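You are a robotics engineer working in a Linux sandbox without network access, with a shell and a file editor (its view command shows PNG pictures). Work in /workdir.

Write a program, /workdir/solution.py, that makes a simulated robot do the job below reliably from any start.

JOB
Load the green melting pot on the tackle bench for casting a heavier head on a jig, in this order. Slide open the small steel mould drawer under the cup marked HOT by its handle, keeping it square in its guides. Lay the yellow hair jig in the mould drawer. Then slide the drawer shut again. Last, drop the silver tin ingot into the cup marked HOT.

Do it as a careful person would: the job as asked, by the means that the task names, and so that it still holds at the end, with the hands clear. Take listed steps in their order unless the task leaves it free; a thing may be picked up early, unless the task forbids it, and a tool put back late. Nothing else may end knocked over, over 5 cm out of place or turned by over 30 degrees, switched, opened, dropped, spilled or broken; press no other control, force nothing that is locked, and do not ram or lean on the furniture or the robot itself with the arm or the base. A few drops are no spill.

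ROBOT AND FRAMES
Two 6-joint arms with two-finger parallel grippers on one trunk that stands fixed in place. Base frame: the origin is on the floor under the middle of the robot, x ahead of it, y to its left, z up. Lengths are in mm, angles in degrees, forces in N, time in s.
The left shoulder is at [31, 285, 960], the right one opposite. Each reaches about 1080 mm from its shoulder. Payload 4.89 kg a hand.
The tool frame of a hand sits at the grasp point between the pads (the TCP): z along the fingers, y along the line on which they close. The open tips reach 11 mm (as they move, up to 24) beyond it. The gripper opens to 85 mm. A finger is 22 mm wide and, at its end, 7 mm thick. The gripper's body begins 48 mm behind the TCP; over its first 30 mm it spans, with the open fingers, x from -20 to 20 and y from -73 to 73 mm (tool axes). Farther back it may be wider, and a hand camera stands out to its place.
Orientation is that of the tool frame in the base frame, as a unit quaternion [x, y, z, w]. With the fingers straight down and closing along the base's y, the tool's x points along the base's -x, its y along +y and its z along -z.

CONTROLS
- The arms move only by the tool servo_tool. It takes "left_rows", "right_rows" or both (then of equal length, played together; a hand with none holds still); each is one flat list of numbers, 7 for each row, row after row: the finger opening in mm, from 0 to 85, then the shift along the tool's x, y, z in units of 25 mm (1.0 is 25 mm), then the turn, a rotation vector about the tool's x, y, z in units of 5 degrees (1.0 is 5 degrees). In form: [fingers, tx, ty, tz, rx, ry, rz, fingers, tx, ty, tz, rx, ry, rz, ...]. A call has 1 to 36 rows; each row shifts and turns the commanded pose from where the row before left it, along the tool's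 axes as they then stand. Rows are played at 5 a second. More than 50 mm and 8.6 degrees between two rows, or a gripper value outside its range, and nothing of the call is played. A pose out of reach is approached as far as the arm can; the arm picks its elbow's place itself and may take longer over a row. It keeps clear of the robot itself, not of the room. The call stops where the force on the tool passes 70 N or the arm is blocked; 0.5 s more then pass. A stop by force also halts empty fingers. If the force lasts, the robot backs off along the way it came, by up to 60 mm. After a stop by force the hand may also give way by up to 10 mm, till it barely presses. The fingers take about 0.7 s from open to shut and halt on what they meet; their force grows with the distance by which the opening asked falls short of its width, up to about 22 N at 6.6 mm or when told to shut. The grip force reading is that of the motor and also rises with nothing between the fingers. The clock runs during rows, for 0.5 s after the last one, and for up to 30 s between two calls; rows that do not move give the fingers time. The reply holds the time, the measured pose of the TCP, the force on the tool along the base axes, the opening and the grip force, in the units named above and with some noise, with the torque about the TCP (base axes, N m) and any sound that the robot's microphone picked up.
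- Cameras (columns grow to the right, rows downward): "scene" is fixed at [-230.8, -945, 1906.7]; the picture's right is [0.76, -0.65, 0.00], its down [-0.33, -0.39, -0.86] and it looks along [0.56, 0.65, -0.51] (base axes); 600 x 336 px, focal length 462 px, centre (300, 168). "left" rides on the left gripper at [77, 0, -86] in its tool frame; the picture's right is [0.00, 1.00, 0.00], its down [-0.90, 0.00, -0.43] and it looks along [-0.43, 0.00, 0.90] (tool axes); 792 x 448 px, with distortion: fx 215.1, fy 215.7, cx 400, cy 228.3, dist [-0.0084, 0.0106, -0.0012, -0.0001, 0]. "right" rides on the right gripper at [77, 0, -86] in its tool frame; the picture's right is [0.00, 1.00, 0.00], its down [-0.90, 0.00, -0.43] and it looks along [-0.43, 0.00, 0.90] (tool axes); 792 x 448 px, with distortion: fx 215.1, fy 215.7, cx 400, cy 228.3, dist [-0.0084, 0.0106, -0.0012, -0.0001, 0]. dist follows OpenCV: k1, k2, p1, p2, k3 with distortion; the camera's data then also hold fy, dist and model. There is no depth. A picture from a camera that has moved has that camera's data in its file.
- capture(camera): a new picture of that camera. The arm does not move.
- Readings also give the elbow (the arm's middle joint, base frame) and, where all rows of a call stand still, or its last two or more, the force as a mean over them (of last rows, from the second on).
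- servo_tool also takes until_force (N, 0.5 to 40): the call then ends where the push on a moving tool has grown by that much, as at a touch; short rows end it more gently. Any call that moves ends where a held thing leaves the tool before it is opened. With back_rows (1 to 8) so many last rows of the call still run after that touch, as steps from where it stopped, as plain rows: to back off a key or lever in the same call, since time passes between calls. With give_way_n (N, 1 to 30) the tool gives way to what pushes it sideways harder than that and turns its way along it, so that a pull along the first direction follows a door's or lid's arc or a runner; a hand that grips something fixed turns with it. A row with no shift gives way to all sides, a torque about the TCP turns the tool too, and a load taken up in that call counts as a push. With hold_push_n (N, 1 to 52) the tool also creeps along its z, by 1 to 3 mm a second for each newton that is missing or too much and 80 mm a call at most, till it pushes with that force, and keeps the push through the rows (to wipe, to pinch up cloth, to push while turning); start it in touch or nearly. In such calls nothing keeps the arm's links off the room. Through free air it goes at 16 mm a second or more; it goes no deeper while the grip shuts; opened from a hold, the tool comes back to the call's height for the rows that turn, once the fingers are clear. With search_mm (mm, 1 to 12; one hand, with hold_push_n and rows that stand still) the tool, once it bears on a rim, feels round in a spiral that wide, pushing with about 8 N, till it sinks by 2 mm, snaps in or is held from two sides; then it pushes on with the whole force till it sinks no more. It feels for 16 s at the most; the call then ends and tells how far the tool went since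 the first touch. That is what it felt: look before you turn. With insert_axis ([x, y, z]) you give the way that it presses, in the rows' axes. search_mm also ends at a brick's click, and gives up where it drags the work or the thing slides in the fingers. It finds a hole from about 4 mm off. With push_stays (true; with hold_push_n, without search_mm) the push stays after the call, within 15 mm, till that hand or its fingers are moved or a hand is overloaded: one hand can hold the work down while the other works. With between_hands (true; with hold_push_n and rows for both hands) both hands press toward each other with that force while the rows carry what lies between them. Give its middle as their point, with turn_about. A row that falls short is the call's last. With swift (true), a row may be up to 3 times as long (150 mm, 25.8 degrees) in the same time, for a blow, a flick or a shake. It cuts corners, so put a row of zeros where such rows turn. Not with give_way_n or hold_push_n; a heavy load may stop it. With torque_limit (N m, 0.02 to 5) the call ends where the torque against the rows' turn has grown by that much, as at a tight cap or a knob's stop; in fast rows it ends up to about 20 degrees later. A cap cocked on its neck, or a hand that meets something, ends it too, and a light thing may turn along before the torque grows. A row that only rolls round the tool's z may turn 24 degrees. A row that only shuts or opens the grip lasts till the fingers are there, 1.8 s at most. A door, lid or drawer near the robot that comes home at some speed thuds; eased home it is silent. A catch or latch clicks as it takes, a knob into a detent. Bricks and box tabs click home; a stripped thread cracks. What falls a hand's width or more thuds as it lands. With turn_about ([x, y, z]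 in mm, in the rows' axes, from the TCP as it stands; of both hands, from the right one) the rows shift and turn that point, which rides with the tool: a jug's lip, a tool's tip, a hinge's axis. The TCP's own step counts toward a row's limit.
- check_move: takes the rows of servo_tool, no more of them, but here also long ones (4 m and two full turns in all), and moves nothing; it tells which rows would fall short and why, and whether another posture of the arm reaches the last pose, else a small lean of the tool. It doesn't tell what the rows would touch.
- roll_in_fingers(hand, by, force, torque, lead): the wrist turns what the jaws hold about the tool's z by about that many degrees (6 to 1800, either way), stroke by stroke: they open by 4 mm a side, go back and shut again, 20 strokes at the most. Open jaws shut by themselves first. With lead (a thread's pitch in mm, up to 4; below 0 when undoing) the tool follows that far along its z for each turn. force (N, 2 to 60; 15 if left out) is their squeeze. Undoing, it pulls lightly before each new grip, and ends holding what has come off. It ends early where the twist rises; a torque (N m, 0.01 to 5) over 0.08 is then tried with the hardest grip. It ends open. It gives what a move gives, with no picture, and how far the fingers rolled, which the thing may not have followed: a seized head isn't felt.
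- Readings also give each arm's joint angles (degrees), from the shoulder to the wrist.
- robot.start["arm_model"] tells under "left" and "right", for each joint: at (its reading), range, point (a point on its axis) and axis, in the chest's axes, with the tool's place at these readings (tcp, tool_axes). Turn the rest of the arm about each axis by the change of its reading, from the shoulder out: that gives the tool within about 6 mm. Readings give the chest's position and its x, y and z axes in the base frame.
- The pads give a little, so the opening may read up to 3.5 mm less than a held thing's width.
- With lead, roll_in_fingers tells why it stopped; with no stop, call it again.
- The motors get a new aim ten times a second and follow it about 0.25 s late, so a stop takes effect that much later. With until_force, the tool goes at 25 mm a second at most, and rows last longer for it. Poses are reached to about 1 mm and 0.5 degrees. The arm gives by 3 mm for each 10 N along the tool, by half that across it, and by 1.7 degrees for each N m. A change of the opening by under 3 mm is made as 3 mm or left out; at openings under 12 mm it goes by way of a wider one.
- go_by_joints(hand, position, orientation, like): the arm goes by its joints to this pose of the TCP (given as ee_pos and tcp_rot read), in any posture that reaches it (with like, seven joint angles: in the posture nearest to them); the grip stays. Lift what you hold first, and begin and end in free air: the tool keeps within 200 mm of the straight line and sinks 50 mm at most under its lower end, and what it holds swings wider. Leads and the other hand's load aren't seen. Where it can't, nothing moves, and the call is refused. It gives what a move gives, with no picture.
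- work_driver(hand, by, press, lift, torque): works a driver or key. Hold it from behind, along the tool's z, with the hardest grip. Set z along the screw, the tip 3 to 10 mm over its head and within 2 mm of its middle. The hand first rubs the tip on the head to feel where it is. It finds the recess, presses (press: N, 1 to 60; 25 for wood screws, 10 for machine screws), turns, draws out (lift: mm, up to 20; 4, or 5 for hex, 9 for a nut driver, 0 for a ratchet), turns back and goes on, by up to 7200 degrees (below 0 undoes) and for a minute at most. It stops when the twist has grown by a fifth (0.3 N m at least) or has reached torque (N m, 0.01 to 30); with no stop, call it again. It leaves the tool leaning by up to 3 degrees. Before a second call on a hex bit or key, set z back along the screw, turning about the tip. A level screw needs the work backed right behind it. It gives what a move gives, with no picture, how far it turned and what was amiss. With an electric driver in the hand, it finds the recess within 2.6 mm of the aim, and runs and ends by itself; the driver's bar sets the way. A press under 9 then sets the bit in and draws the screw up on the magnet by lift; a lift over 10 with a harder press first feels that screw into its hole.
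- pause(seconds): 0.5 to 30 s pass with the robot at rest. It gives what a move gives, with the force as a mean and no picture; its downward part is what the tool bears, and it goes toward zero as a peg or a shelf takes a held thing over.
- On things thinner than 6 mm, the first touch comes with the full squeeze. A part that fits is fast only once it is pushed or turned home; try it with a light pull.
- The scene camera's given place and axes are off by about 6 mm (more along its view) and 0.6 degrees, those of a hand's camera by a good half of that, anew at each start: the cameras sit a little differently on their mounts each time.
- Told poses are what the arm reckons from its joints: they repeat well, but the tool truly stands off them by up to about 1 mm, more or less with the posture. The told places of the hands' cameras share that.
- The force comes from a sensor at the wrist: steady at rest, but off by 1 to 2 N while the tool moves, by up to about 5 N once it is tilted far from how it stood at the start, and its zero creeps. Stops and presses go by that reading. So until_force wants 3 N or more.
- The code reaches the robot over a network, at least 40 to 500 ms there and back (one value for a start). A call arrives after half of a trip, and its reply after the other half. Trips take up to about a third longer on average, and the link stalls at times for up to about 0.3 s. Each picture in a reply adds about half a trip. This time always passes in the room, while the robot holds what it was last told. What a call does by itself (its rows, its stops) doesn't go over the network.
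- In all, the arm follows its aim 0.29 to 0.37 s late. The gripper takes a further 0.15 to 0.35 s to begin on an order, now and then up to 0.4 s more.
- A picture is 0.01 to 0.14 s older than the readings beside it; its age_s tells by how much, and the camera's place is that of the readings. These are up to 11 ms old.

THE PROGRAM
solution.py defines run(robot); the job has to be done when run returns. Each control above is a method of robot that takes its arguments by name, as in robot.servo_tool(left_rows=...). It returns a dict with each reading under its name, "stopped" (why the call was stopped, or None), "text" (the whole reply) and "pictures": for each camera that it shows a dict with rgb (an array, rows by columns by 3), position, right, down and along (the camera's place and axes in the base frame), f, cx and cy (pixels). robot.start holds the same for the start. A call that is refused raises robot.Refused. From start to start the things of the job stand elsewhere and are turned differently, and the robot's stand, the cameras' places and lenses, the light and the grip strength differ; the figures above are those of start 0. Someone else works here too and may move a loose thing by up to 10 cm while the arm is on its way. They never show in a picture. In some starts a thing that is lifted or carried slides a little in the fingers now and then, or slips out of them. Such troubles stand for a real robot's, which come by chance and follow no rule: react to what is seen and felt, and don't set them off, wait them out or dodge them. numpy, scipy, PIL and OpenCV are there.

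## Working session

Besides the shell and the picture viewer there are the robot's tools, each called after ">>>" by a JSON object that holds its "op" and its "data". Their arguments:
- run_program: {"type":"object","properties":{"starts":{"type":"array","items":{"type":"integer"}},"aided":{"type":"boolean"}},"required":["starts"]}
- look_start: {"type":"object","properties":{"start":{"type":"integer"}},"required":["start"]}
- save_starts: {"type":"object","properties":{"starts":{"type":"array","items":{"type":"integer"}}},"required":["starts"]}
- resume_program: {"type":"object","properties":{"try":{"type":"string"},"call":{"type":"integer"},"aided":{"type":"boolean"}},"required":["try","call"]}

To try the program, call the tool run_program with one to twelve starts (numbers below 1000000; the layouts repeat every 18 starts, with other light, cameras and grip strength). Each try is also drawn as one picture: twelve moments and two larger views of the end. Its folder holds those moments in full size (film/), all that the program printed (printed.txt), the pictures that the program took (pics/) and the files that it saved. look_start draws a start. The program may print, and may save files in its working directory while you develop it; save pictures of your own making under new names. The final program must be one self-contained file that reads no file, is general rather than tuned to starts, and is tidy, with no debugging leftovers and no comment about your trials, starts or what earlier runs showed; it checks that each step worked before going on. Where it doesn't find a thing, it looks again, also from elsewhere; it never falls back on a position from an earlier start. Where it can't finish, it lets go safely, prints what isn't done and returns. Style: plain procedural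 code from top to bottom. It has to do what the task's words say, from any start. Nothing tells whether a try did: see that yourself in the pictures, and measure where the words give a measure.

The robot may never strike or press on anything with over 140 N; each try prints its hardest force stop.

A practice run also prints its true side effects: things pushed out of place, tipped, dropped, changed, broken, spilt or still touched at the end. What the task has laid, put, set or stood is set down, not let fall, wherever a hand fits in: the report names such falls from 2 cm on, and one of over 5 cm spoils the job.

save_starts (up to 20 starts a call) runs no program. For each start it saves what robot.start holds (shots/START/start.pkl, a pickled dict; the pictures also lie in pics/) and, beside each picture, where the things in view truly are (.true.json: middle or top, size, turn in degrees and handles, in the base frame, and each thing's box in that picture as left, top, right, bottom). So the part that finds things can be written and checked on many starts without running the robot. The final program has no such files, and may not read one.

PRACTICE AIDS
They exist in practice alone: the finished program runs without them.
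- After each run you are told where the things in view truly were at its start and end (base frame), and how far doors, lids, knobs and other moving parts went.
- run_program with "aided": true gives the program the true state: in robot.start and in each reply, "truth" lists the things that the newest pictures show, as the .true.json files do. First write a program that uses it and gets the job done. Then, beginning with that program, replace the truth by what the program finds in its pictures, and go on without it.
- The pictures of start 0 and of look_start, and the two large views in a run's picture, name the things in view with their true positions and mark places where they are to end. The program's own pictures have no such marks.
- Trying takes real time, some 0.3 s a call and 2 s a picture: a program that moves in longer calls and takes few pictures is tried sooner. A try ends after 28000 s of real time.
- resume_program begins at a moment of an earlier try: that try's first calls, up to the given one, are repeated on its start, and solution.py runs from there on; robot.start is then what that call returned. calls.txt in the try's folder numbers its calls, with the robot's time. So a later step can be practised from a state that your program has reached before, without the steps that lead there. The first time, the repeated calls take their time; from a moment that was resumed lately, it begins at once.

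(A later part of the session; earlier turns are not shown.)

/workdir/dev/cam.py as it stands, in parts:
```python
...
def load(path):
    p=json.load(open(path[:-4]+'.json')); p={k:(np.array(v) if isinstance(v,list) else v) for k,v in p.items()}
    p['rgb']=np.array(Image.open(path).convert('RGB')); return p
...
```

```bash
cd /workdir/dev; cat p6_move.py p7_steps.py aid.py aid_spot.py
```

```text
# ---------------------------------------------------------------------------------------------
# Moving
# ---------------------------------------------------------------------------------------------

def measured_pose(job, hand):
    """The pose of a hand as last read, in the base frame."""
    axes = Rotation.from_quat(job.reading[hand + "_tcp_rot"]).as_matrix()
    return pose_at(job.reading[hand + "_ee_pos"], axes)


def play(job, hand, poses, gap, **options):
    """Send a hand through poses in the pot's frame, a row for each. Gives why it stopped, or None."""
    job.gap[hand] = gap
    for first in range(0, len(poses), 36):
        rows = []
        for pose in poses[first:first + 36]:
            step = np.linalg.inv(tool_pose(job, hand)) @ pose
            rows += [gap, *step[:3, 3] / 25, *Rotation.from_matrix(step[:3, :3]).as_rotvec(degrees=True) / 5]
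            job.aim[hand] = job.pot @ pose
        reply = job.robot.servo_tool(**{hand + "_rows": [float(number) for number in rows]}, **options)
        job.reading.update(reply)
        LOG(job, hand, reply, options)
        if reply["stopped"]:
            job.aim[hand] = measured_pose(job, hand)
            return reply["stopped"]
    return None


def set_fingers(job, gap):
    """Open or shut the working hand where it stands; gives the opening that it reached."""
    play(job, job.hand, [tool_pose(job, job.hand)] * 3, gap)
    return job.reading[job.hand + "_finger_gap"]


def glide(job, corners):
    """Take the working hand through free air. Gives False if its load left it on the way."""
    hand = job.hand
    poses = [tool_pose(job, hand)]
    for corner in corners:
        poses += straight_way(job, hand, poses[-1], corner, 22 if job.load else 35, 7) + [corner]
    stopped = play(job, hand, poses[1:] + poses[-1:], job.gap[hand])
    if job.load and not still_held(job):
        return False
    distance, angle = apart(measured_pose(job, hand), job.aim[hand])
    if stopped or distance > 15 or angle > 6:
        job.aim[hand] = measured_pose(job, hand)
        raise CannotFinish(f"the {hand} arm was held up on its way ({stopped or 'it fell short'})")
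    if distance > 1.5 or angle > 1:
        job.aim[hand] = measured_pose(job, hand)
        play(job, hand, straight_way(job, hand, tool_pose(job, hand), corners[-1], 22, 7), job.gap[hand])
    return True


def go_to(job, goal, gap=None):
    """Take the working hand to a pose round all that is known, and set its fingers there."""
    gap = job.gap[job.hand] if gap is None else gap
    route = plan_route(job, job.hand, goal, job.load.width if job.load else job.gap[job.hand])
    if route is None:
        raise CannotFinish(f"the {job.hand} arm has no free way to where it is needed")
    arrived = glide(job, route)
    if arrived and gap != job.gap[job.hand]:
        set_fingers(job, gap)
    return arrived


def feel_to(job, goal, step=4.0, force=5.0):
    """Go straight and slowly until something pushes back. Gives how far short of the goal it ended."""
    hand = job.hand
    play(job, hand, straight_way(job, hand, tool_pose(job, hand), goal, step, 2), job.gap[hand], until_force=force)
    return apart(measured_pose(job, hand), job.pot @ goal)[0]


def still_held(job):
    """Whether the load is between the fingers; if not, it is forgotten."""
    if job.reading[job.hand + "_finger_gap"] < min(job.load.width - 6, job.load.width / 2):
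        print(f"The {job.load.name} slipped out of the fingers.")
        job.things[job.load.name] = resting(tool_pose(job, job.hand) @ job.load.in_tool, job.load.name)
        job.load = None
    return job.load is not None


def resting(pose, name, ground=0.0):
    """The pose in which a thing lies flat on the ground under this one."""
    return pose_at((*pose[:2, 3], ground + THINGS[name].size[2] / 2), turn("z", yaw_of(pose)))


def park(job):
    """Draw the working hand back beside the robot, out of the other one's way."""
    hand = job.hand
    places = [(300, 430), (250, 400), (260, 330), (220, 280)]
    options = [(cost, np.linalg.inv(job.pot) @ pose_at((x, y * SIDE[hand], 1290), FINGERS_DOWN))
               for cost, (x, y) in enumerate(places)]
    pose = best_option(options, lambda pose: clearance(job, hand, [pose], WIDE_OPEN), 0, 40, 0.2)[0]
    if pose is None:
        raise CannotFinish(f"there is no room to park the {hand} arm")
    go_to(job, pose)


def take_view(job, camera):
    reply = job.robot.capture(camera=camera)
    job.reading.update(reply)
    KEEP(job, camera, reply)
    return make_view(camera, reply["pictures"][camera], job.reading.get(camera + "_finger_gap"))


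def look_at(job, point, distance, **choices):
    """A picture of the point from the working hand, or None if it cannot get there."""
    pose = plan_look(job, job.hand, np.array(point, float), distance, **choices)
    if pose is None or plan_route(job, job.hand, pose, job.gap[job.hand]) is None:
        return None
    go_to(job, pose, WIDE_OPEN)
    return take_view(job, job.hand)


# ---------------------------------------------------------------------------------------------
# Getting the bearings
# ---------------------------------------------------------------------------------------------

def find_pot(job):
    """Raise both cameras toward the bench, in one direction after another, until the pot is found."""
    views = [make_view(camera, picture, WIDE_OPEN) for camera, picture in job.robot.start["pictures"].items()]
    points = {hand: job.aim[hand][:3, 3] for hand in SIDE}
    for heading, lean in [(0, 30), (25, 40), (-25, 40), (0, 10)]:
        for hand in SIDE:
            goal = pose_at(points[hand], tool_axes(heading, lean, heading))
            play(job, hand, straight_way(job, hand, job.aim[hand], goal, 30, 7) + [goal] * 2, WIDE_OPEN)
        close_views = [take_view(job, hand) for hand in SIDE]
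        pot = rough_pot(views + close_views)
        if pot is not None:
            job.pot = pot
            quality = fit_pot(job, close_views, (12, 8, 5, 3))
            NOTE(job, "first fit", quality)
            if quality > 0.4:
                job.views = close_views
                return
        job.pot, job.mount = np.eye(4), {camera: np.zeros(6) for camera in job.mount}
        views = [take_view(job, "scene")] + close_views
    raise CannotFinish("the melting pot was not found")


def choose_hand(job):
    """The hand that works the drawer and reaches the cup with the most ease."""
    costs = {hand: plan_handle(job, hand)[1] + plan_drop(job, hand, usual_load("ingot"))[1] for hand in SIDE}
    hand = min(costs, key=costs.get)
    if costs[hand] == np.inf:
        raise CannotFinish("neither arm reaches both the drawer and the cup")
    return hand


def use_hand(job, hand):
    """Make this the working hand: park the other, and settle its camera's mount on the pot."""
    job.hand = other_hand(hand)
    park(job)
    job.hand = hand
    views = [look_at(job, (10, -20, 30), 300, facings=(0, 20, -20), leans=(25, 35, 15, 45)),
             look_at(job, (-10, -60, 30), 340, facings=(90, 70, 110, 50), leans=(0, 15, 30)),
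             look_at(job, (20, 30, 30), 320, facings=(-90, -70, -110, -50), leans=(15, 0, 30))]
    views = [view for view in views if view is not None]
    job.views += views
    quality = fit_pot(job, job.views, (6, 4, 3))
    NOTE(job, "fit", quality, len(views))
    if len(views) < 2 or quality < 0.4:
        raise CannotFinish("the pot could not be measured from close by")
    return views


def locate(job, name, views=()):
    """Find a loose thing: in the pictures at hand, where it was last, then all over the bench."""
    if spot(job, name, views):
        return
    places = [(-120, 0, 0), (-120, -250, 0), (-110, 110, 0), (100, 125, 0), (270, 0, 0), (-100, -480, 0)]
    if name in job.things:
        places.insert(0, job.things.pop(name)[:3, 3])
    for place in places:
        view = look_at(job, place, 300)
        if view is not None and spot(job, name, [view]):
            return
    raise CannotFinish(f"the {name} was not found")


# ---------------------------------------------------------------------------------------------
# Handling the loose things
# ---------------------------------------------------------------------------------------------

def try_pick(job, name, plain):
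    """One try to lift a thing, aimed anew from right over it. Gives whether it is in the hand."""
    way = None
    for _ in range(4):
        expected = job.things[name]
        way = way or plan_grip(job, job.hand, name, plain)[0]
        if way is None:
            return False
        go_to(job, drawn_back(grip_pose(name, expected, way), HOVER), way.gap)
        locate(job, name, [take_view(job, job.hand)])
        pose = grip_pose(name, job.things[name], way)
        distance, angle = apart(drawn_back(pose, HOVER), tool_pose(job, job.hand))
        room = clearance(job, job.hand, approach_poses(pose, HOVER), way.gap, touching=name)
        NOTE(job, "pick", name, vars(way), distance, angle, room)
        if distance < 10 and angle < 15 and room > 1:
            break
        way = None
    else:
        return False
    glide(job, [drawn_back(pose, 35)])
    short = feel_to(job, pose)
    width = set_fingers(job, 0) if short < 4 else 0
    KEEPVIEW(job)
    least, most = (way.across - 12, way.across + 4) if way.lengthwise else THINGS[name].holds
    if not least < width < most:
        set_fingers(job, way.gap)
        glide(job, [drawn_back(pose, HOVER)])
        locate(job, name, [take_view(job, job.hand)])
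        return False
    job.load = load_after(name, job.things.pop(name), way)
    job.load.width = width
    ok = glide(job, [drawn_back(pose, 45)])
    KEEPVIEW(job)
    return ok


def let_go(job, ground, back=70):
    """Open the hand and draw it back; the load is noted as lying on the ground beneath."""
    load, pose = job.load, tool_pose(job, job.hand)
    job.load = None
    set_fingers(job, min(load.width + 16, WIDE_OPEN))
    glide(job, [drawn_back(pose, back)])
    job.things[load.name] = resting(pose @ load.in_tool, load.name, ground)


def set_down(job, places):
    """Lower the load on to one of the (cost, point) places until it touches. Gives whether it got there."""
    pose = plan_lay(job, job.hand, job.load, places)[0]
    if pose is None:
        raise CannotFinish(f"there is no way to set the {job.load.name} down")
    if not go_to(job, drawn_back(pose, 50)):
        return False
    KEEPVIEW(job)
    feel_to(job, drawn_back(pose, 5))
    feel_to(job, shifted(pose, (0, 0, -2)), step=1.2, force=4)
    if not still_held(job):
        return False
    let_go(job, places[0][1][2])
    return True


def free_places(job, near):
    """Places on the bench that are out of the way of the drawer, the pot and the other things."""
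    grid = np.array(list(product(range(-190, -50, 20), range(-150, 121, 15), [0])), float)
    swept = (-DRAWER_TRAVEL - 10, 30, -63, 63, 0, 60)
    room = np.minimum(box_distance(grid, [swept]), room_distance(grid, 0))
    for pose in job.things.values():
        room = np.minimum(room, length(grid - pose[:3, 3]) - 40)
    edge = np.minimum(grid[:, 0] - BENCH[0], BENCH[3] - grid[:, 1])
    costs = np.maximum(70 - room, 0) + 0.3 * np.maximum(90 - edge, 0) + 0.03 * length(grid - near)
    return [(costs[k], grid[k]) for k in np.argsort(costs)[:4]]


def move_aside(job, name):
    """Put a thing where it is easy to take and not in the drawer's way, with whichever hand reaches it."""
    main = job.hand
    if plan_grip(job, main, name, False)[0] is None:
        job.hand = None
        reached = plan_grip(job, other_hand(main), name, False)[0] is not None
        job.hand = main
        if not reached:
            raise CannotFinish(f"the {name} lies where no hand can grip it")
        use_hand(job, other_hand(main))
    near = job.things[name][:3, 3]
    if try_pick(job, name, False):
        set_down(job, free_places(job, near))
    locate(job, name, [take_view(job, job.hand)])
    if job.hand != main:
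        use_hand(job, main)


# ---------------------------------------------------------------------------------------------
# The drawer
# ---------------------------------------------------------------------------------------------

def in_drawers_way(job, name):
    balls = thing_balls(name, job.things[name])
    swept = (-DRAWER_TRAVEL - 35, 30, -40, 40, 0, 60), (DRAWER_FRONT[0] - DRAWER_TRAVEL, 38, -63, 63, 0, 60)
    return np.min(box_distance(balls[:, :3], swept) - balls[:, 3]) < 8


def slide_drawer(job, goal):
    """One try to take the handle and slide the drawer along its guides to its stop at that travel."""
    hand = job.hand
    grip = plan_handle(job, hand)[0]
    if grip is None:
        raise CannotFinish("there is no room for the hand at the drawer's handle")
    at_handle = shifted(grip, (-job.travel, 0, 0))
    go_to(job, drawn_back(at_handle, 70), HANDLE_GAP)
    KEEPVIEW(job)
    glide(job, [drawn_back(at_handle, 30)])
    if feel_to(job, at_handle) < 4 and abs(set_fingers(job, 0) - HANDLE_WIDTH) < 4:
        outward = 1 if goal > job.travel else -1
        for force in (12, 20, 30, 40, 40):
            lag = tool_pose(job, hand)[0, 3] - (grip[0, 3] - job.travel)
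            feel_to(job, shifted(grip, (lag - goal - 3 * outward, 0, 0)), 4, force)
            job.travel = grip[0, 3] - (np.linalg.inv(job.pot) @ measured_pose(job, hand))[0, 3]
            NOTE(job, "travel", job.travel)
            if outward * (goal - job.travel) < 2.5:
                break
        at_handle = shifted(grip, (-job.travel, 0, 0))
        play(job, hand, straight_way(job, hand, tool_pose(job, hand), at_handle, 4, 2), 0)
    set_fingers(job, HANDLE_GAP)
    glide(job, [drawn_back(at_handle, 70)])
    KEEPVIEW(job)


def move_drawer(job, goal):
    for _ in range(3):
        slide_drawer(job, goal)
        if abs(job.travel - goal) < 4:
            job.travel = goal
            return
    raise CannotFinish("the drawer does not slide all the way")


# ---------------------------------------------------------------------------------------------
# The steps of the job
# ---------------------------------------------------------------------------------------------

def open_drawer(job):
    for _ in range(6):
        awkward = [name for name in THINGS if in_drawers_way(job, name)]
        if plan_grip(job, job.hand, "jig", True, DRAWER_TRAVEL)[0] is None:
            awkward.append("jig")
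        if not awkward:
            move_drawer(job, DRAWER_TRAVEL)
            return
        move_aside(job, awkward[0])
    raise CannotFinish("the drawer's way could not be cleared")


def lay_jig(job):
    for _ in range(8):
        if plan_grip(job, job.hand, "jig", True)[0] is None:
            move_aside(job, "jig")
        elif try_pick(job, "jig", True) and set_down(job, tray_places(job.travel)):
            KEEPVIEW(job)
            look_at(job, (TRAY_MIDDLE - job.travel, 0, TRAY_FLOOR), 220)
            del job.things["jig"]
            return
        else:
            locate(job, "jig")
    raise CannotFinish("the jig could not be got into the drawer")


def shut_drawer(job):
    move_drawer(job, 0.0)


def drop_ingot(job):
    for _ in range(8):
        if plan_grip(job, job.hand, "ingot", True)[0] is None:
            move_aside(job, "ingot")
            continue
        if try_pick(job, "ingot", True):
            pose = plan_drop(job, job.hand, job.load)[0]
            if go_to(job, drawn_back(pose, 60)):
                KEEPVIEW(job)
                feel_to(job, pose)
                KEEPVIEW(job)
                width, job.load = job.load.width, None
                set_fingers(job, width + 10)
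                glide(job, [drawn_back(pose, 70)])
                KEEPVIEW(job)
                look_at(job, (*CUP_CENTRE, CUP_FLOOR + 10), 290)
                look_at(job, DISPLAY, 250, facings=(0, 20, -20), leans=(30, 40))
                return
        locate(job, "ingot")
    raise CannotFinish("the ingot could not be got into the cup")


def run(robot):
    job = SimpleNamespace(robot=robot, reading=dict(robot.start), pot=np.eye(4), travel=0.0, things={}, views=[],
                          hand=None, load=None, gap=dict.fromkeys(SIDE, WIDE_OPEN),
                          mount={camera: np.zeros(6) for camera in robot.start["pictures"]})
    job.aim = {hand: measured_pose(job, hand) for hand in SIDE}
    try:
        find_pot(job)
        views = use_hand(job, choose_hand(job))
        for name in THINGS:
            locate(job, name, views)
        open_drawer(job)
        lay_jig(job)
        shut_drawer(job)
        drop_ingot(job)
        park(job)
        print("Done")
    except CannotFinish as trouble:
        print("Not done:", trouble)
    finally:
        FINISH(job)


import pickle, sys, time
REC, TRUTH, LINES = [], {}, []
np.set_printoptions(suppress=True, precision=2, linewidth=200)
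def true_pot():
    if "melting pot" not in TRUTH: return None
    t = TRUTH["melting pot"]; R = turn("z", t["yaw"] - 90)
    return pose_at(np.array(t["centre"]) - R @ (111.6, -45, 83), R)
def OUT(*a):
    LINES.append(" ".join(str(round(x, 2)) if isinstance(x, float) else str(x) for x in a))
def LOG(job, hand, r, options):
    p = np.linalg.inv(job.pot) @ measured_pose(job, hand)
    OUT("   t", r["time_s"], hand[0], p[:3, 3].round(1), "err", (p[:3, 3] - tool_pose(job, hand)[:3, 3]).round(1), "F", r[hand + "_contact_force"], "gap", r[hand + "_finger_gap"], options or "", r["stopped"] or "",
        [l for l in r["text"].split("\n") if not l.startswith(("time_s", "left_", "right_", "left joints", "right joints", "chest"))] or "")
def KEEP(job, camera, r):
    for t in job.robot.start.get("truth", []): TRUTH.setdefault(t["name"], t)
    for t in r.get("truth", []): TRUTH[t["name"]] = t
    f = sys._getframe(2); names = []
    while f and f.f_code.co_name != "run": names.append(f.f_code.co_name); f = f.f_back
    REC.append(dict(camera=camera, picture=r["pictures"][camera], truth=r.get("truth"), known=dict(TRUTH), gap=job.reading.get(camera + "_finger_gap"), travel=job.travel,
                    load=job.load and dict(vars(job.load)), tool=measured_pose(job, camera) if camera in SIDE else None, where=names, things=dict(job.things), t=r.get("time_s")))
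    OUT("   pic", len(REC) - 1, camera, names, [(t["name"], t["centre"], t["yaw"], t["tilt"]) for t in r.get("truth", []) if t["name"] in ("hair jig", "tin ingot")])
def KEEPVIEW(job):
    take_view(job, job.hand)
def NOTE(job, *a):
    T = true_pot(); e = np.linalg.inv(T) @ job.pot if T is not None else job.pot
    OUT(*a, *(("pot", e[:3, 3], round(yaw_of(e), 2), {h: m.round(2).tolist() for h, m in job.mount.items() if m.any()}) if "fit" in a[0] else ()))
def FINISH(job):
    pickle.dump(dict(rec=REC, pot=job.pot, mount=job.mount, start=job.robot.start), open("rec.pkl", "wb"))
    open("log.txt", "w").write("\n".join(LINES) + "\n")
def spot(job, name, views):
    key = {"jig": "hair jig", "ingot": "tin ingot"}[name]
    if not views or key not in TRUTH: return False
    t = TRUTH[key]
    job.things[name] = np.linalg.inv(job.pot) @ pose_at(t["centre"], turn("z", t["yaw"]))
    return True
```

View /workdir/runs/007_start9/film.png

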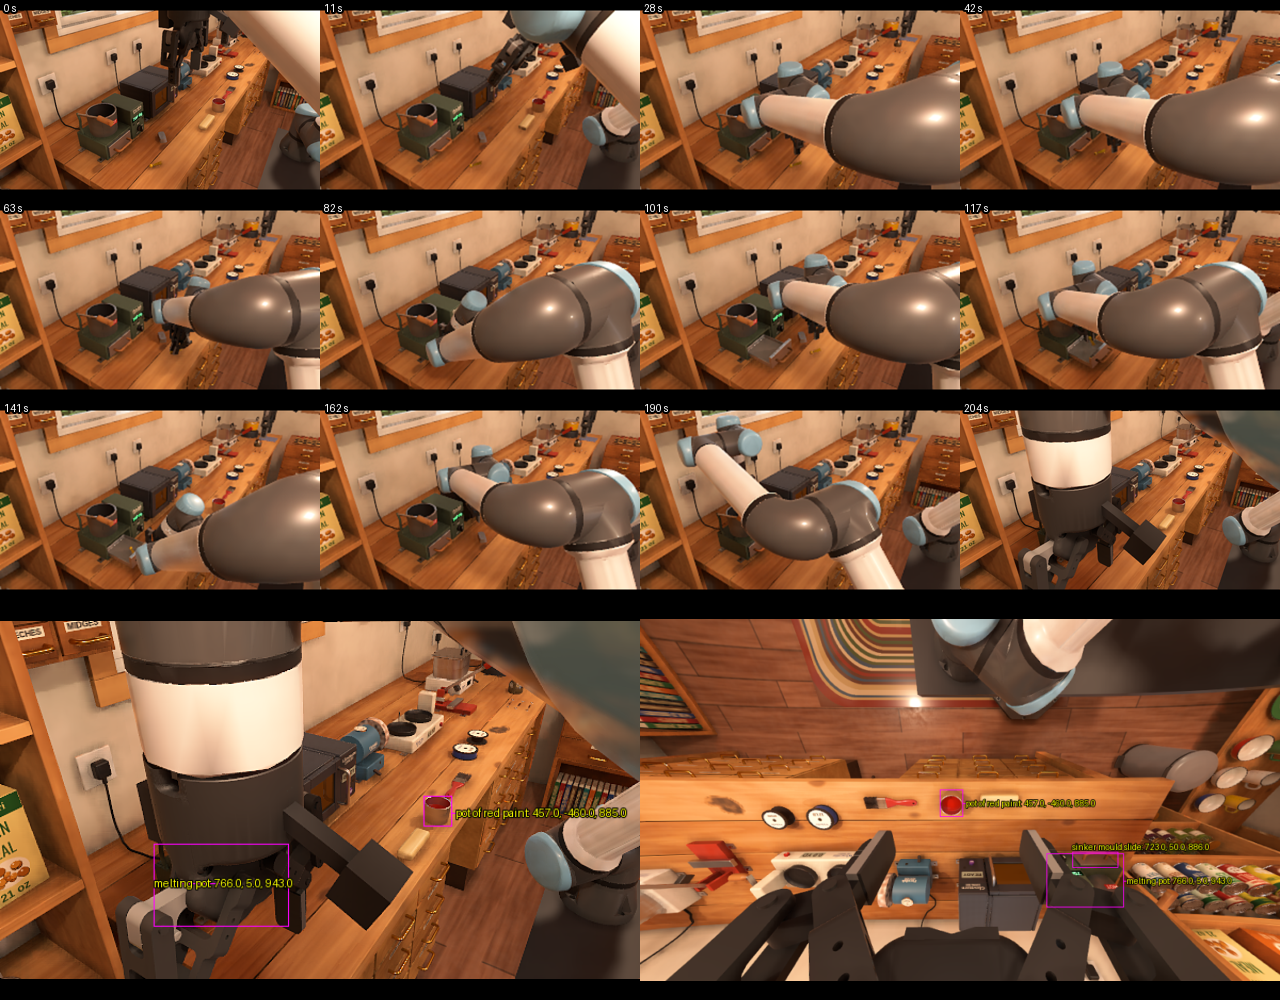

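```bash
cd /workdir/runs/007_start9; cut -c1-260 log.txt; ls pics | head -50; cat printed.txt; ls
```

```text
   t 2.3 l [ 338.6  189.4 1342.7] err [-0.1  0.2  0.4] F [1.1, -0.7, 0.4] gap 85.2   
   t 4.6 r [ 357.7 -149.3 1327.2] err [-0.4 -0.2  0.1] F [-0.3, 0.1, 0.7] gap 85.2   
   pic 0 left ['find_pot'] [('hair jig', [513.0, 47.0, 867.0], 56.0, 0), ('tin ingot', [581.0, -105.0, 868.0], 136.0, 0)]
   pic 1 right ['find_pot'] [('hair jig', [513.0, 47.0, 867.0], 56.0, 0), ('tin ingot', [581.0, -105.0, 868.0], 136.0, 0)]
first fit 0.8 pot [-3.17 -5.25 -0.24] -0.08 {'right': [-0.44, 0.77, -0.64, -0.2, -0.03, 0.09], 'left': [0.44, -0.76, 0.64, 0.08, 0.15, 0.07]}
   t 11.0 r [-351.3 -474.8  430.5] err [-0.8  0.5  0.3] F [0.5, 0.3, -0.3] gap 85.2   
   t 15.0 l [-29.6 -20.5 234.1] err [-0.  -0.5 -0. ] F [0.7, 0.1, 0.1] gap 85.2   
   pic 2 left ['look_at', 'use_hand'] [('hair jig', [513.0, 47.0, 867.0], 56.0, 0), ('tin ingot', [581.0, -105.0, 868.0], 136.0, 0)]
   t 18.3 l [ -6.1 -55.8 276.7] err [-0.2 -0.6  0.2] F [0.2, 0.3, -0.3] gap 85.2   
   pic 3 left ['look_at', 'use_hand'] [('hair jig', [513.0, 47.0, 867.0], 56.0, 0), ('tin ingot', [581.0, -105.0, 868.0], 136.0, 0)]
   t 23.1 l [-10.8  67.  252.1] err [ 0.4 -0.2  0.2] F [1.2, 0.5, -0.5] gap 85.2   
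   pic 4 left ['look_at', 'use_hand'] [('hair jig', [513.0, 47.0, 867.0], 56.0, 0), ('tin ingot', [581.0, -105.0, 868.0], 136.0, 0)]
fit 0.75 3 pot [-0.55 -0.99  1.72] 0.32 {'right': [1.23, 2.04, -0.13, -0.38, 0.23, 0.07], 'left': [0.08, -0.51, 6.19, -0.09, 0.46, 0.0]}
   t 28.4 l [-133.4    8.2  114.9] err [ 0.7 -0.5  0.2] F [0.0, 0.1, -0.4] gap 85.2   
   t 30.8 l [-133.3    8.3  115. ] err [ 0.8 -0.4  0.3] F [-0.1, 0.4, -0.1] gap 36.4   
   pic 5 left ['try_pick', 'move_aside', 'open_drawer'] [('hair jig', [513.0, 47.0, 867.0], 56.0, 0), ('tin ingot', [581.0, -105.0, 868.0], 136.0, 0)]
pick jig {'lengthwise': False, 'lean': 0, 'slide': 0, 'skew': 0, 'twist': 180, 'across': 18, 'gap': 36.0} 0.0 0.0 11.51
   t 32.9 l [-133.2    8.3   60.4] err [ 0.9 -0.4  0.7] F [0.4, -0.2, -0.6] gap 36.4   
   t 35.6 l [-133.2    8.6   24.7] err [ 0.9 -0.1 -0. ] F [0.3, 0.2, -0.1] gap 36.4 {'until_force': 5.0}  
   t 37.8 l [-133.2    8.6   24.7] err [ 0.9 -0.1 -0. ] F [0.4, 0.2, 0.0] gap 0.0   
   pic 6 left ['KEEPVIEW', 'try_pick', 'move_aside', 'open_drawer'] [('hair jig', [604.0, 25.0, 867.0], 61.0, 0), ('tin ingot', [581.0, -105.0, 868.0], 136.0, 0)]
   t 40.2 l [-133.2    8.6   24.7] err [ 0.9 -0.1 -0. ] F [0.5, 0.2, -0.3] gap 36.0   
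   t 42.2 l [-133.3    8.6  115.3] err [ 0.8 -0.1  0.6] F [0.3, -0.3, -0.2] gap 36.0   
   pic 7 left ['try_pick', 'move_aside', 'open_drawer'] [('hair jig', [604.0, 25.0, 867.0], 61.0, 0), ('tin ingot', [581.0, -105.0, 868.0], 136.0, 0)]
   pic 8 left ['move_aside', 'open_drawer'] [('hair jig', [604.0, 25.0, 867.0], 61.0, 0), ('tin ingot', [581.0, -105.0, 868.0], 136.0, 0)]
   t 45.1 l [-62.6 -47.5 112. ] err [ 0.4 -0.5  0.4] F [-0.1, -1.3, 0.8] gap 36.0   
   pic 9 left ['try_pick', 'move_aside', 'open_drawer'] [('hair jig', [604.0, 25.0, 867.0], 61.0, 0), ('tin ingot', [581.0, -105.0, 868.0], 136.0, 0)]
pick jig {'lengthwise': False, 'lean': 20, 'slide': 0, 'skew': 0, 'twist': 180, 'across': 18, 'gap': 36.0} 0.0 0.0 8.39
   t 47.2 l [-53.7 -31.   60.2] err [ 0.1 -0.4  0.3] F [-0.2, -0.9, 0.4] gap 36.0   
   t 49.9 l [-47.2 -20.2  27.2] err [ 0.8 -0.1  0.2] F [-0.4, -0.6, 1.1] gap 36.0 {'until_force': 5.0}  
   t 52.0 l [-47.2 -20.5  27.1] err [ 0.8 -0.4  0.1] F [-1.0, -0.9, 1.7] gap 18.0   
   pic 10 left ['KEEPVIEW', 'try_pick', 'move_aside', 'open_drawer'] [('hair jig', [605.0, 25.0, 867.0], 61.0, 0), ('tin ingot', [581.0, -105.0, 868.0], 136.0, 0)]
   t 54.3 l [-54.9 -33.5  69.7] err [0.6 0.1 0.4] F [-0.6, -1.2, -0.2] gap 18.0   
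   pic 11 left ['KEEPVIEW', 'try_pick', 'move_aside', 'open_drawer'] [('hair jig', [597.0, 12.0, 910.0], 61.0, 0), ('tin ingot', [581.0, -105.0, 868.0], 136.0, 0)]
   t 57.6 l [-176.1 -117.    76.4] err [ 0.4 -0.8  0.7] F [0.1, -0.7, 0.3] gap 18.0   
   pic 12 left ['KEEPVIEW', 'set_down', 'move_aside', 'open_drawer'] [('hair jig', [476.0, -72.0, 916.0], 60.0, 0), ('tin ingot', [581.0, -105.0, 868.0], 136.0, 0)]
   t 61.3 l [-167.8 -102.7   32.5] err [ 1.   0.3 -0.9] F [-0.3, -1.2, 0.7] gap 18.0 {'until_force': 5.0}  
   t 63.5 l [-167.6 -101.3   27. ] err [0.3 0.2 0.3] F [-0.6, -0.7, 2.7] gap 18.0 {'until_force': 4}  
   t 65.6 l [-167.6 -101.6   26. ] err [ 0.3 -0.1 -0.7] F [-0.2, -0.8, 1.0] gap 34.0   
   t 67.4 l [-179.4 -122.1   92.3] err [ 0.5  0.1 -0.2] F [-0.2, -1.3, 0.4] gap 34.0   
   pic 13 left ['move_aside', 'open_drawer'] [('hair jig', [485.0, -57.0, 867.0], 60.0, 0), ('tin ingot', [581.0, -105.0, 868.0], 136.0, 0)]
   t 75.4 l [-39.9  -0.6 105.9] err [ 0.6 -0.6 -0.3] F [0.7, -1.0, -0.6] gap 34.0   
   t 77.3 l [-39.9  -0.7 105.9] err [ 0.6 -0.7 -0.3] F [0.7, -1.0, -0.2] gap 20.0   
   pic 14 left ['KEEPVIEW', 'slide_drawer', 'move_drawer', 'open_drawer'] [('hair jig', [485.0, -57.0, 867.0], 60.0, 0), ('tin ingot', [581.0, -105.0, 868.0], 136.0, 0)]
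   t 79.6 l [-19.4   0.2  71.3] err [ 1.1  0.2 -0.2] F [1.2, -0.4, 0.3] gap 20.0   
   t 82.2 l [-4.3  0.2 45.6] err [1.2 0.2 0.1] F [0.4, -0.9, 0.5] gap 20.0 {'until_force': 5.0}  
   t 84.2 l [-4.7  0.3 45.4] err [ 0.8  0.3 -0.1] F [-0.5, -0.3, 0.9] gap 10.0   
   t 90.8 l [-113.5    0.9   45.2] err [ 4.   0.9 -0.3] F [11.7, 1.3, 0.3] gap 10.0 {'until_force': 12}  
travel 108.04
   t 92.1 l [-113.4    0.9   45.2] err [ 0.1  0.9 -0.3] F [-1.3, 2.2, 0.1] gap 10.0   
   t 94.0 l [-113.     0.2   44.3] err [ 0.5  0.2 -1.2] F [1.5, -0.3, 0.4] gap 20.4   
   t 95.8 l [-149.     0.3  105.4] err [-0.5  0.3 -0.8] F [1.0, -1.3, 0.4] gap 20.4   
   pic 15 left ['KEEPVIEW', 'slide_drawer', 'move_drawer', 'open_drawer'] [('hair jig', [485.0, -57.0, 867.0], 60.0, 0), ('tin ingot', [581.0, -105.0, 868.0], 136.0, 0)]
   t 98.9 l [-163.5  -94.6  113.3] err [-0.1  0.1 -1.4] F [0.3, 0.1, 0.0] gap 20.4   
   t 100.9 l [-163.5  -94.5  113.4] err [-0.1  0.2 -1.3] F [0.2, 0.1, -0.3] gap 36.4   
   pic 16 left ['try_pick', 'lay_jig'] [('hair jig', [485.0, -57.0, 867.0], 60.0, 0), ('tin ingot', [581.0, -105.0, 868.0], 136.0, 0)]
pick jig {'lengthwise': False, 'lean': 0, 'slide': 0, 'skew': 0, 'twist': 0, 'across': 18, 'gap': 36.0} 0.0 0.0 11.51
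   t 103.0 l [-163.4  -94.6   58.8] err [ 0.   0.1 -0.9] F [-0.2, 0.0, -0.1] gap 36.4   
   t 105.7 l [-163.5  -94.6   23.9] err [-0.1  0.1 -0.8] F [0.4, -0.5, 0.2] gap 36.4 {'until_force': 5.0}  
   t 107.8 l [-163.5  -94.6   24. ] err [-0.1  0.1 -0.7] F [0.2, -0.3, 0.3] gap 18.0   
   pic 17 left ['KEEPVIEW', 'try_pick', 'lay_jig'] [('hair jig', [485.0, -57.0, 867.0], 60.0, 0), ('tin ingot', [581.0, -105.0, 868.0], 136.0, 0)]
   t 110.1 l [-163.4  -94.5   68.5] err [ 0.   0.2 -1.2] F [0.6, -0.2, -0.5] gap 18.0   
   pic 18 left ['KEEPVIEW', 'try_pick', 'lay_jig'] [('hair jig', [485.0, -57.0, 912.0], 60.0, 0), ('tin ingot', [581.0, -105.0, 868.0], 136.0, 0)]
   t 116.8 l [-18.   -5.7  90.9] err [-0.4  0.3 -0.5] F [-0.6, -0.2, -0.1] gap 18.0   
   pic 19 left ['KEEPVIEW', 'set_down', 'lay_jig'] [('hair jig', [625.0, 50.0, 932.0], -30.0, 4), ('tin ingot', [581.0, -105.0, 868.0], 136.0, 0)]
   t 120.5 l [-18.   -5.7  45.1] err [-0.4  0.3 -1.3] F [0.4, -0.3, 0.6] gap 18.0 {'until_force': 5.0}  
   t 122.4 l [-18.   -5.8  42.4] err [-0.4  0.2  3. ] F [-0.3, 0.1, 0.8] gap 18.0 {'until_force': 4} stopped in row 6 (left hand): the force on the tool changed by as much as was asked; the commanded pose now lies on the row's line, as far along as the tool go
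   t 124.6 l [-18.   -5.8  42.4] err [ 0. -0. -0.] F [-0.1, -0.1, 0.3] gap 34.0   
   t 126.3 l [-18.   -5.8 112.7] err [ 0.  -0.   0.3] F [0.4, -0.1, -0.5] gap 34.0   
   pic 20 left ['KEEPVIEW', 'lay_jig'] [('hair jig', [625.0, 49.0, 882.0], -30.0, 0), ('tin ingot', [581.0, -105.0, 868.0], 136.0, 0)]
   t 130.3 l [-50.8 -18.8 143.1] err [-0.3 -0.1  0.6] F [0.2, -0.8, 0.9] gap 34.0   
   t 132.6 l [-50.8 -18.8 143. ] err [-0.3 -0.1  0.5] F [0.3, -1.0, 0.7] gap 84.8   
   pic 21 left ['look_at', 'lay_jig'] [('hair jig', [625.0, 49.0, 882.0], -30.0, 0), ('tin ingot', [581.0, -105.0, 868.0], 136.0, 0)]
   t 136.4 l [-149.6   -0.2  106.1] err [-0.1 -0.2 -0.1] F [1.5, -0.5, 0.2] gap 84.8   
   t 138.9 l [-149.6   -0.2  106.1] err [-0.1 -0.2 -0.1] F [1.3, -0.3, 0.7] gap 20.0   
   pic 22 left ['KEEPVIEW', 'slide_drawer', 'move_drawer', 'shut_drawer'] [('hair jig', [625.0, 49.0, 882.0], -30.0, 0), ('tin ingot', [581.0, -105.0, 868.0], 136.0, 0)]
   t 141.0 l [-129.8   -0.1   71.5] err [-0.3 -0.1 -0. ] F [0.7, -0.6, 0.5] gap 20.0   
   t 143.5 l [-114.6    0.4   45. ] err [-0.1  0.4 -0.5] F [0.5, -0.7, 0.1] gap 20.0 {'until_force': 5.0}  
   t 145.5 l [-113.9    0.3   45.8] err [0.6 0.3 0.3] F [3.4, 1.5, 2.4] gap 10.0   
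   t 152.0 l [-5.  -0.4 46.1] err [-2.5 -0.4  0.6] F [-8.4, 1.4, 1.2] gap 10.0 {'until_force': 12}  ['heard: thud']
travel -0.45
   t 153.1 l [-5.  -0.4 46.1] err [ 0.  -0.4  0.6] F [-1.8, -2.4, 0.5] gap 10.0   
   t 155.0 l [-4.5 -0.1 46.3] err [ 0.5 -0.1  0.8] F [0.8, -1.1, -0.1] gap 20.4   
   t 156.8 l [-39.2   0.2 106.7] err [0.8 0.2 0.5] F [1.7, -0.4, 0.2] gap 20.4   
   pic 23 left ['KEEPVIEW', 'slide_drawer', 'move_drawer', 'shut_drawer'] [('hair jig', [734.0, 49.0, 882.0], -30.0, 0), ('tin ingot', [581.0, -105.0, 868.0], 136.0, 0)]
   t 162.5 l [ -73.3 -153.1  113.3] err [ 0.4  0.5 -0.4] F [0.3, 0.2, -0.2] gap 20.4   
   t 164.4 l [ -73.2 -153.1  113.3] err [ 0.5  0.5 -0.4] F [0.7, 0.4, -0.3] gap 52.4   
   pic 24 left ['try_pick', 'drop_ingot'] [('hair jig', [734.0, 49.0, 882.0], -30.0, 0), ('tin ingot', [581.0, -105.0, 868.0], 136.0, 0)]
pick ingot {'lengthwise': False, 'lean': 0, 'slide': 0, 'skew': 0, 'twist': 180, 'across': 34, 'gap': 52.0} 0.0 0.0 12.86
   t 166.6 l [ -72.9 -153.2   58.9] err [0.8 0.4 0.2] F [-0.3, 0.0, 0.4] gap 52.4   
   t 169.3 l [ -73.1 -153.4   23.7] err [0.6 0.2 0. ] F [0.2, 0.1, 0.5] gap 52.4 {'until_force': 5.0}  
   t 171.4 l [ -73.2 -153.4   23.9] err [0.5 0.2 0.2] F [0.4, 0.4, 0.4] gap 34.0   
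   pic 25 left ['KEEPVIEW', 'try_pick', 'drop_ingot'] [('hair jig', [734.0, 49.0, 882.0], -30.0, 0), ('tin ingot', [581.0, -105.0, 868.0], 136.0, 0)]
   t 173.8 l [ -73.2 -153.4   68.8] err [0.5 0.2 0.1] F [0.3, -0.2, -1.9] gap 34.0   
   pic 26 left ['KEEPVIEW', 'try_pick', 'drop_ingot'] [('hair jig', [734.0, 49.0, 882.0], -30.0, 0), ('tin ingot', [581.0, -105.0, 913.0], 136.0, 0)]
   t 180.4 l [113.4  -0.4 213.6] err [ 1.4 -0.4  0.2] F [0.2, 0.2, -1.8] gap 34.0   
   pic 27 left ['KEEPVIEW', 'drop_ingot'] [('hair jig', [734.0, 49.0, 882.0], -30.0, 0), ('tin ingot', [767.0, 49.0, 1058.0], 150.0, 0)]
   t 184.9 l [112.9  -0.6 152.8] err [ 0.9 -0.6 -0.6] F [0.5, 0.0, -1.0] gap 34.0 {'until_force': 5.0}  
   pic 28 left ['KEEPVIEW', 'drop_ingot'] [('hair jig', [734.0, 49.0, 882.0], -30.0, 0), ('tin ingot', [767.0, 49.0, 997.0], 150.0, 0)]
   t 187.2 l [113.1  -0.3 152.6] err [ 1.1 -0.3 -0.8] F [-0.2, 0.1, 0.8] gap 44.4   
   t 188.9 l [113.4  -0.5 222.5] err [ 1.4 -0.5 -0.9] F [0.1, -0.5, -0.4] gap 44.4   
   t 190.1 l [111.7  -0.2 223.3] err [-0.3 -0.2 -0.1] F [0.2, -1.0, 0.0] gap 44.4   
   pic 29 left ['KEEPVIEW', 'drop_ingot'] [('hair jig', [734.0, 49.0, 882.0], -30.0, 0), ('tin ingot', [767.0, 51.0, 974.0], 152.0, 0)]
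   t 192.5 l [ 80.8  17.5 287.4] err [-0.9  0.   0.1] F [1.2, -0.5, -0.5] gap 44.4   
   t 194.6 l [ 80.9  17.4 287.2] err [-0.8 -0.1 -0.1] F [1.2, -0.5, -0.5] gap 84.8   
   pic 30 left ['look_at', 'drop_ingot'] [('hair jig', [734.0, 49.0, 882.0], -30.0, 0), ('tin ingot', [767.0, 51.0, 974.0], 152.0, 0)]
   t 197.4 l [-24.6 -99.8 245.4] err [-0.5  0.5  0.6] F [2.1, 0.5, -0.2] gap 84.8   
   pic 31 left ['look_at', 'drop_ingot'] [('hair jig', [734.0, 49.0, 882.0], -30.0, 0), ('tin ingot', [767.0, 51.0, 974.0], 152.0, 0)]
   t 202.7 l [-350.3  384.7  428.4] err [1.4 1.7 0.1] F [0.4, -0.3, -0.4] gap 84.8   
   t 203.9 l [-352.1  383.5  428.5] err [-0.4  0.5  0.2] F [0.3, 0.0, 0.1] gap 84.8   
000_left.json
000_left.png
000_right.json
000_right.png
000_scene.json
000_scene.png
003_left.json
003_left.png
004_right.json
004_right.png
009_left.json
009_left.png
012_left.json
012_left.png
014_left.json
014_left.png
019_left.json
019_left.png
024_left.json
024_left.png
028_left.json
028_left.png
029_left.json
029_left.png
031_left.json
031_left.png
036_left.json
036_left.png
038_left.json
038_left.png
041_left.json
041_left.png
047_left.json
047_left.png
051_left.json
051_left.png
061_left.json
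061_left.png
065_left.json
065_left.png
071_left.json
071_left.png
073_left.json
073_left.png
076_left.json
076_left.png
082_left.json
082_left.png
086_left.json
086_left.png
Done
calls.txt
film
film.png
log.txt
pics
printed.txt
rec.pkl
solution.py
```

```bash
cd /workdir; cat dev/mont.py; cat dev/off1.py; cat > dev/recm.py <<'E'
import pickle, sys, numpy as np, cv2
# usage: recm.py run out ncols scale idx...
d = pickle.load(open(f"/workdir/runs/{sys.argv[1]}/rec.pkl","rb"))
nc=int(sys.argv[3]); sc=float(sys.argv[4])
idx=[int(i) for i in sys.argv[5:]] or range(len(d["rec"]))
ims=[]
for i in idx:
    im=d["rec"][i]["picture"]["rgb"][...,::-1].copy()
    im=cv2.resize(im,(int(792*sc),int(448*sc)),interpolation=cv2.INTER_AREA if sc<1 else cv2.INTER_CUBIC)
    cv2.putText(im,str(i),(5,20),0,0.7,(0,255,255),2); ims.append(im)
while len(ims)%nc: ims.append(0*ims[0])
cv2.imwrite(sys.argv[2],np.vstack([np.hstack(ims[k:k+nc]) for k in range(0,len(ims),nc)]))
E
python3 dev/recm.py 007_start9 /tmp/a.png 2 1 5 6 9 10 11 14 15 16; python3 dev/recm.py 007_start9 /tmp/b.png 2 1 18 19 20 21 22 23 24 26;  python3 dev/recm.py 007_start9 /tmp/c.png 2 1 27 28 29 30 31 3
```

```text
import sys
from PIL import Image, ImageDraw
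def mont(files,out,nc=2,scale=1.0,crop=None):
    ims=[Image.open(f).convert('RGB') if isinstance(f,str) else f for f in files]
    if crop: ims=[i.crop(crop) for i in ims]
    ims=[i.resize((int(i.width*scale),int(i.height*scale)),Image.LANCZOS) for i in ims]
    w=max(i.width for i in ims);h=max(i.height for i in ims)
    M=Image.new('RGB',(w*nc,h*((len(ims)+nc-1)//nc)))
    for k,i in enumerate(ims):
        M.paste(i,((k%nc)*w,(k//nc)*h))
        if isinstance(files[k],str): ImageDraw.Draw(M).text(((k%nc)*w+3,(k//nc)*h+3),files[k].split('/')[-1],fill=(0,255,255))
    M.save(out)
if __name__=='__main__':
    mont(sys.argv[4:],sys.argv[1],int(sys.argv[2]),float(sys.argv[3]))
import pickle,json,time,sys
exec(open('p1_head.py').read()+open('p2_plan.py').read())
def truth(s):
    th={}
    for c in ['scene','left','right']:
        for t in json.load(open(f'../shots/{s}/pics/000_{c}.true.json'))['things']: th.setdefault(t['name'],t)
    return th
def mkjob(s):
    th=truth(s); sl=th['sinker mould slide']
    pot=pose_at((*sl['handles'][0][:2],860),turn('z',th['melting pot']['yaw']-90))
    job=SimpleNamespace(pot=pot,travel=0,load=None,hand=None)
    job.aim={h:pose_at((300,430*SIDE[h],1300),FINGERS_DOWN) for h in SIDE}
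    job.things={n:np.linalg.inv(pot)@pose_at(th[k]['centre'],turn('z',th[k]['yaw'])) for n,k in [('jig','hair jig'),('ingot','tin ingot')]}
    return job
def desc(job,p):
    if p is None: return 'NONE'
    if not isinstance(p,np.ndarray): p=p.pose
    return f"{np.round(p[:3,3]).astype(int)} lean {np.degrees(np.arccos(-p[2,2])):.0f} yaw {yaw_of(p@pose_at((0,0,0),FINGERS_DOWN)):.0f}"
```

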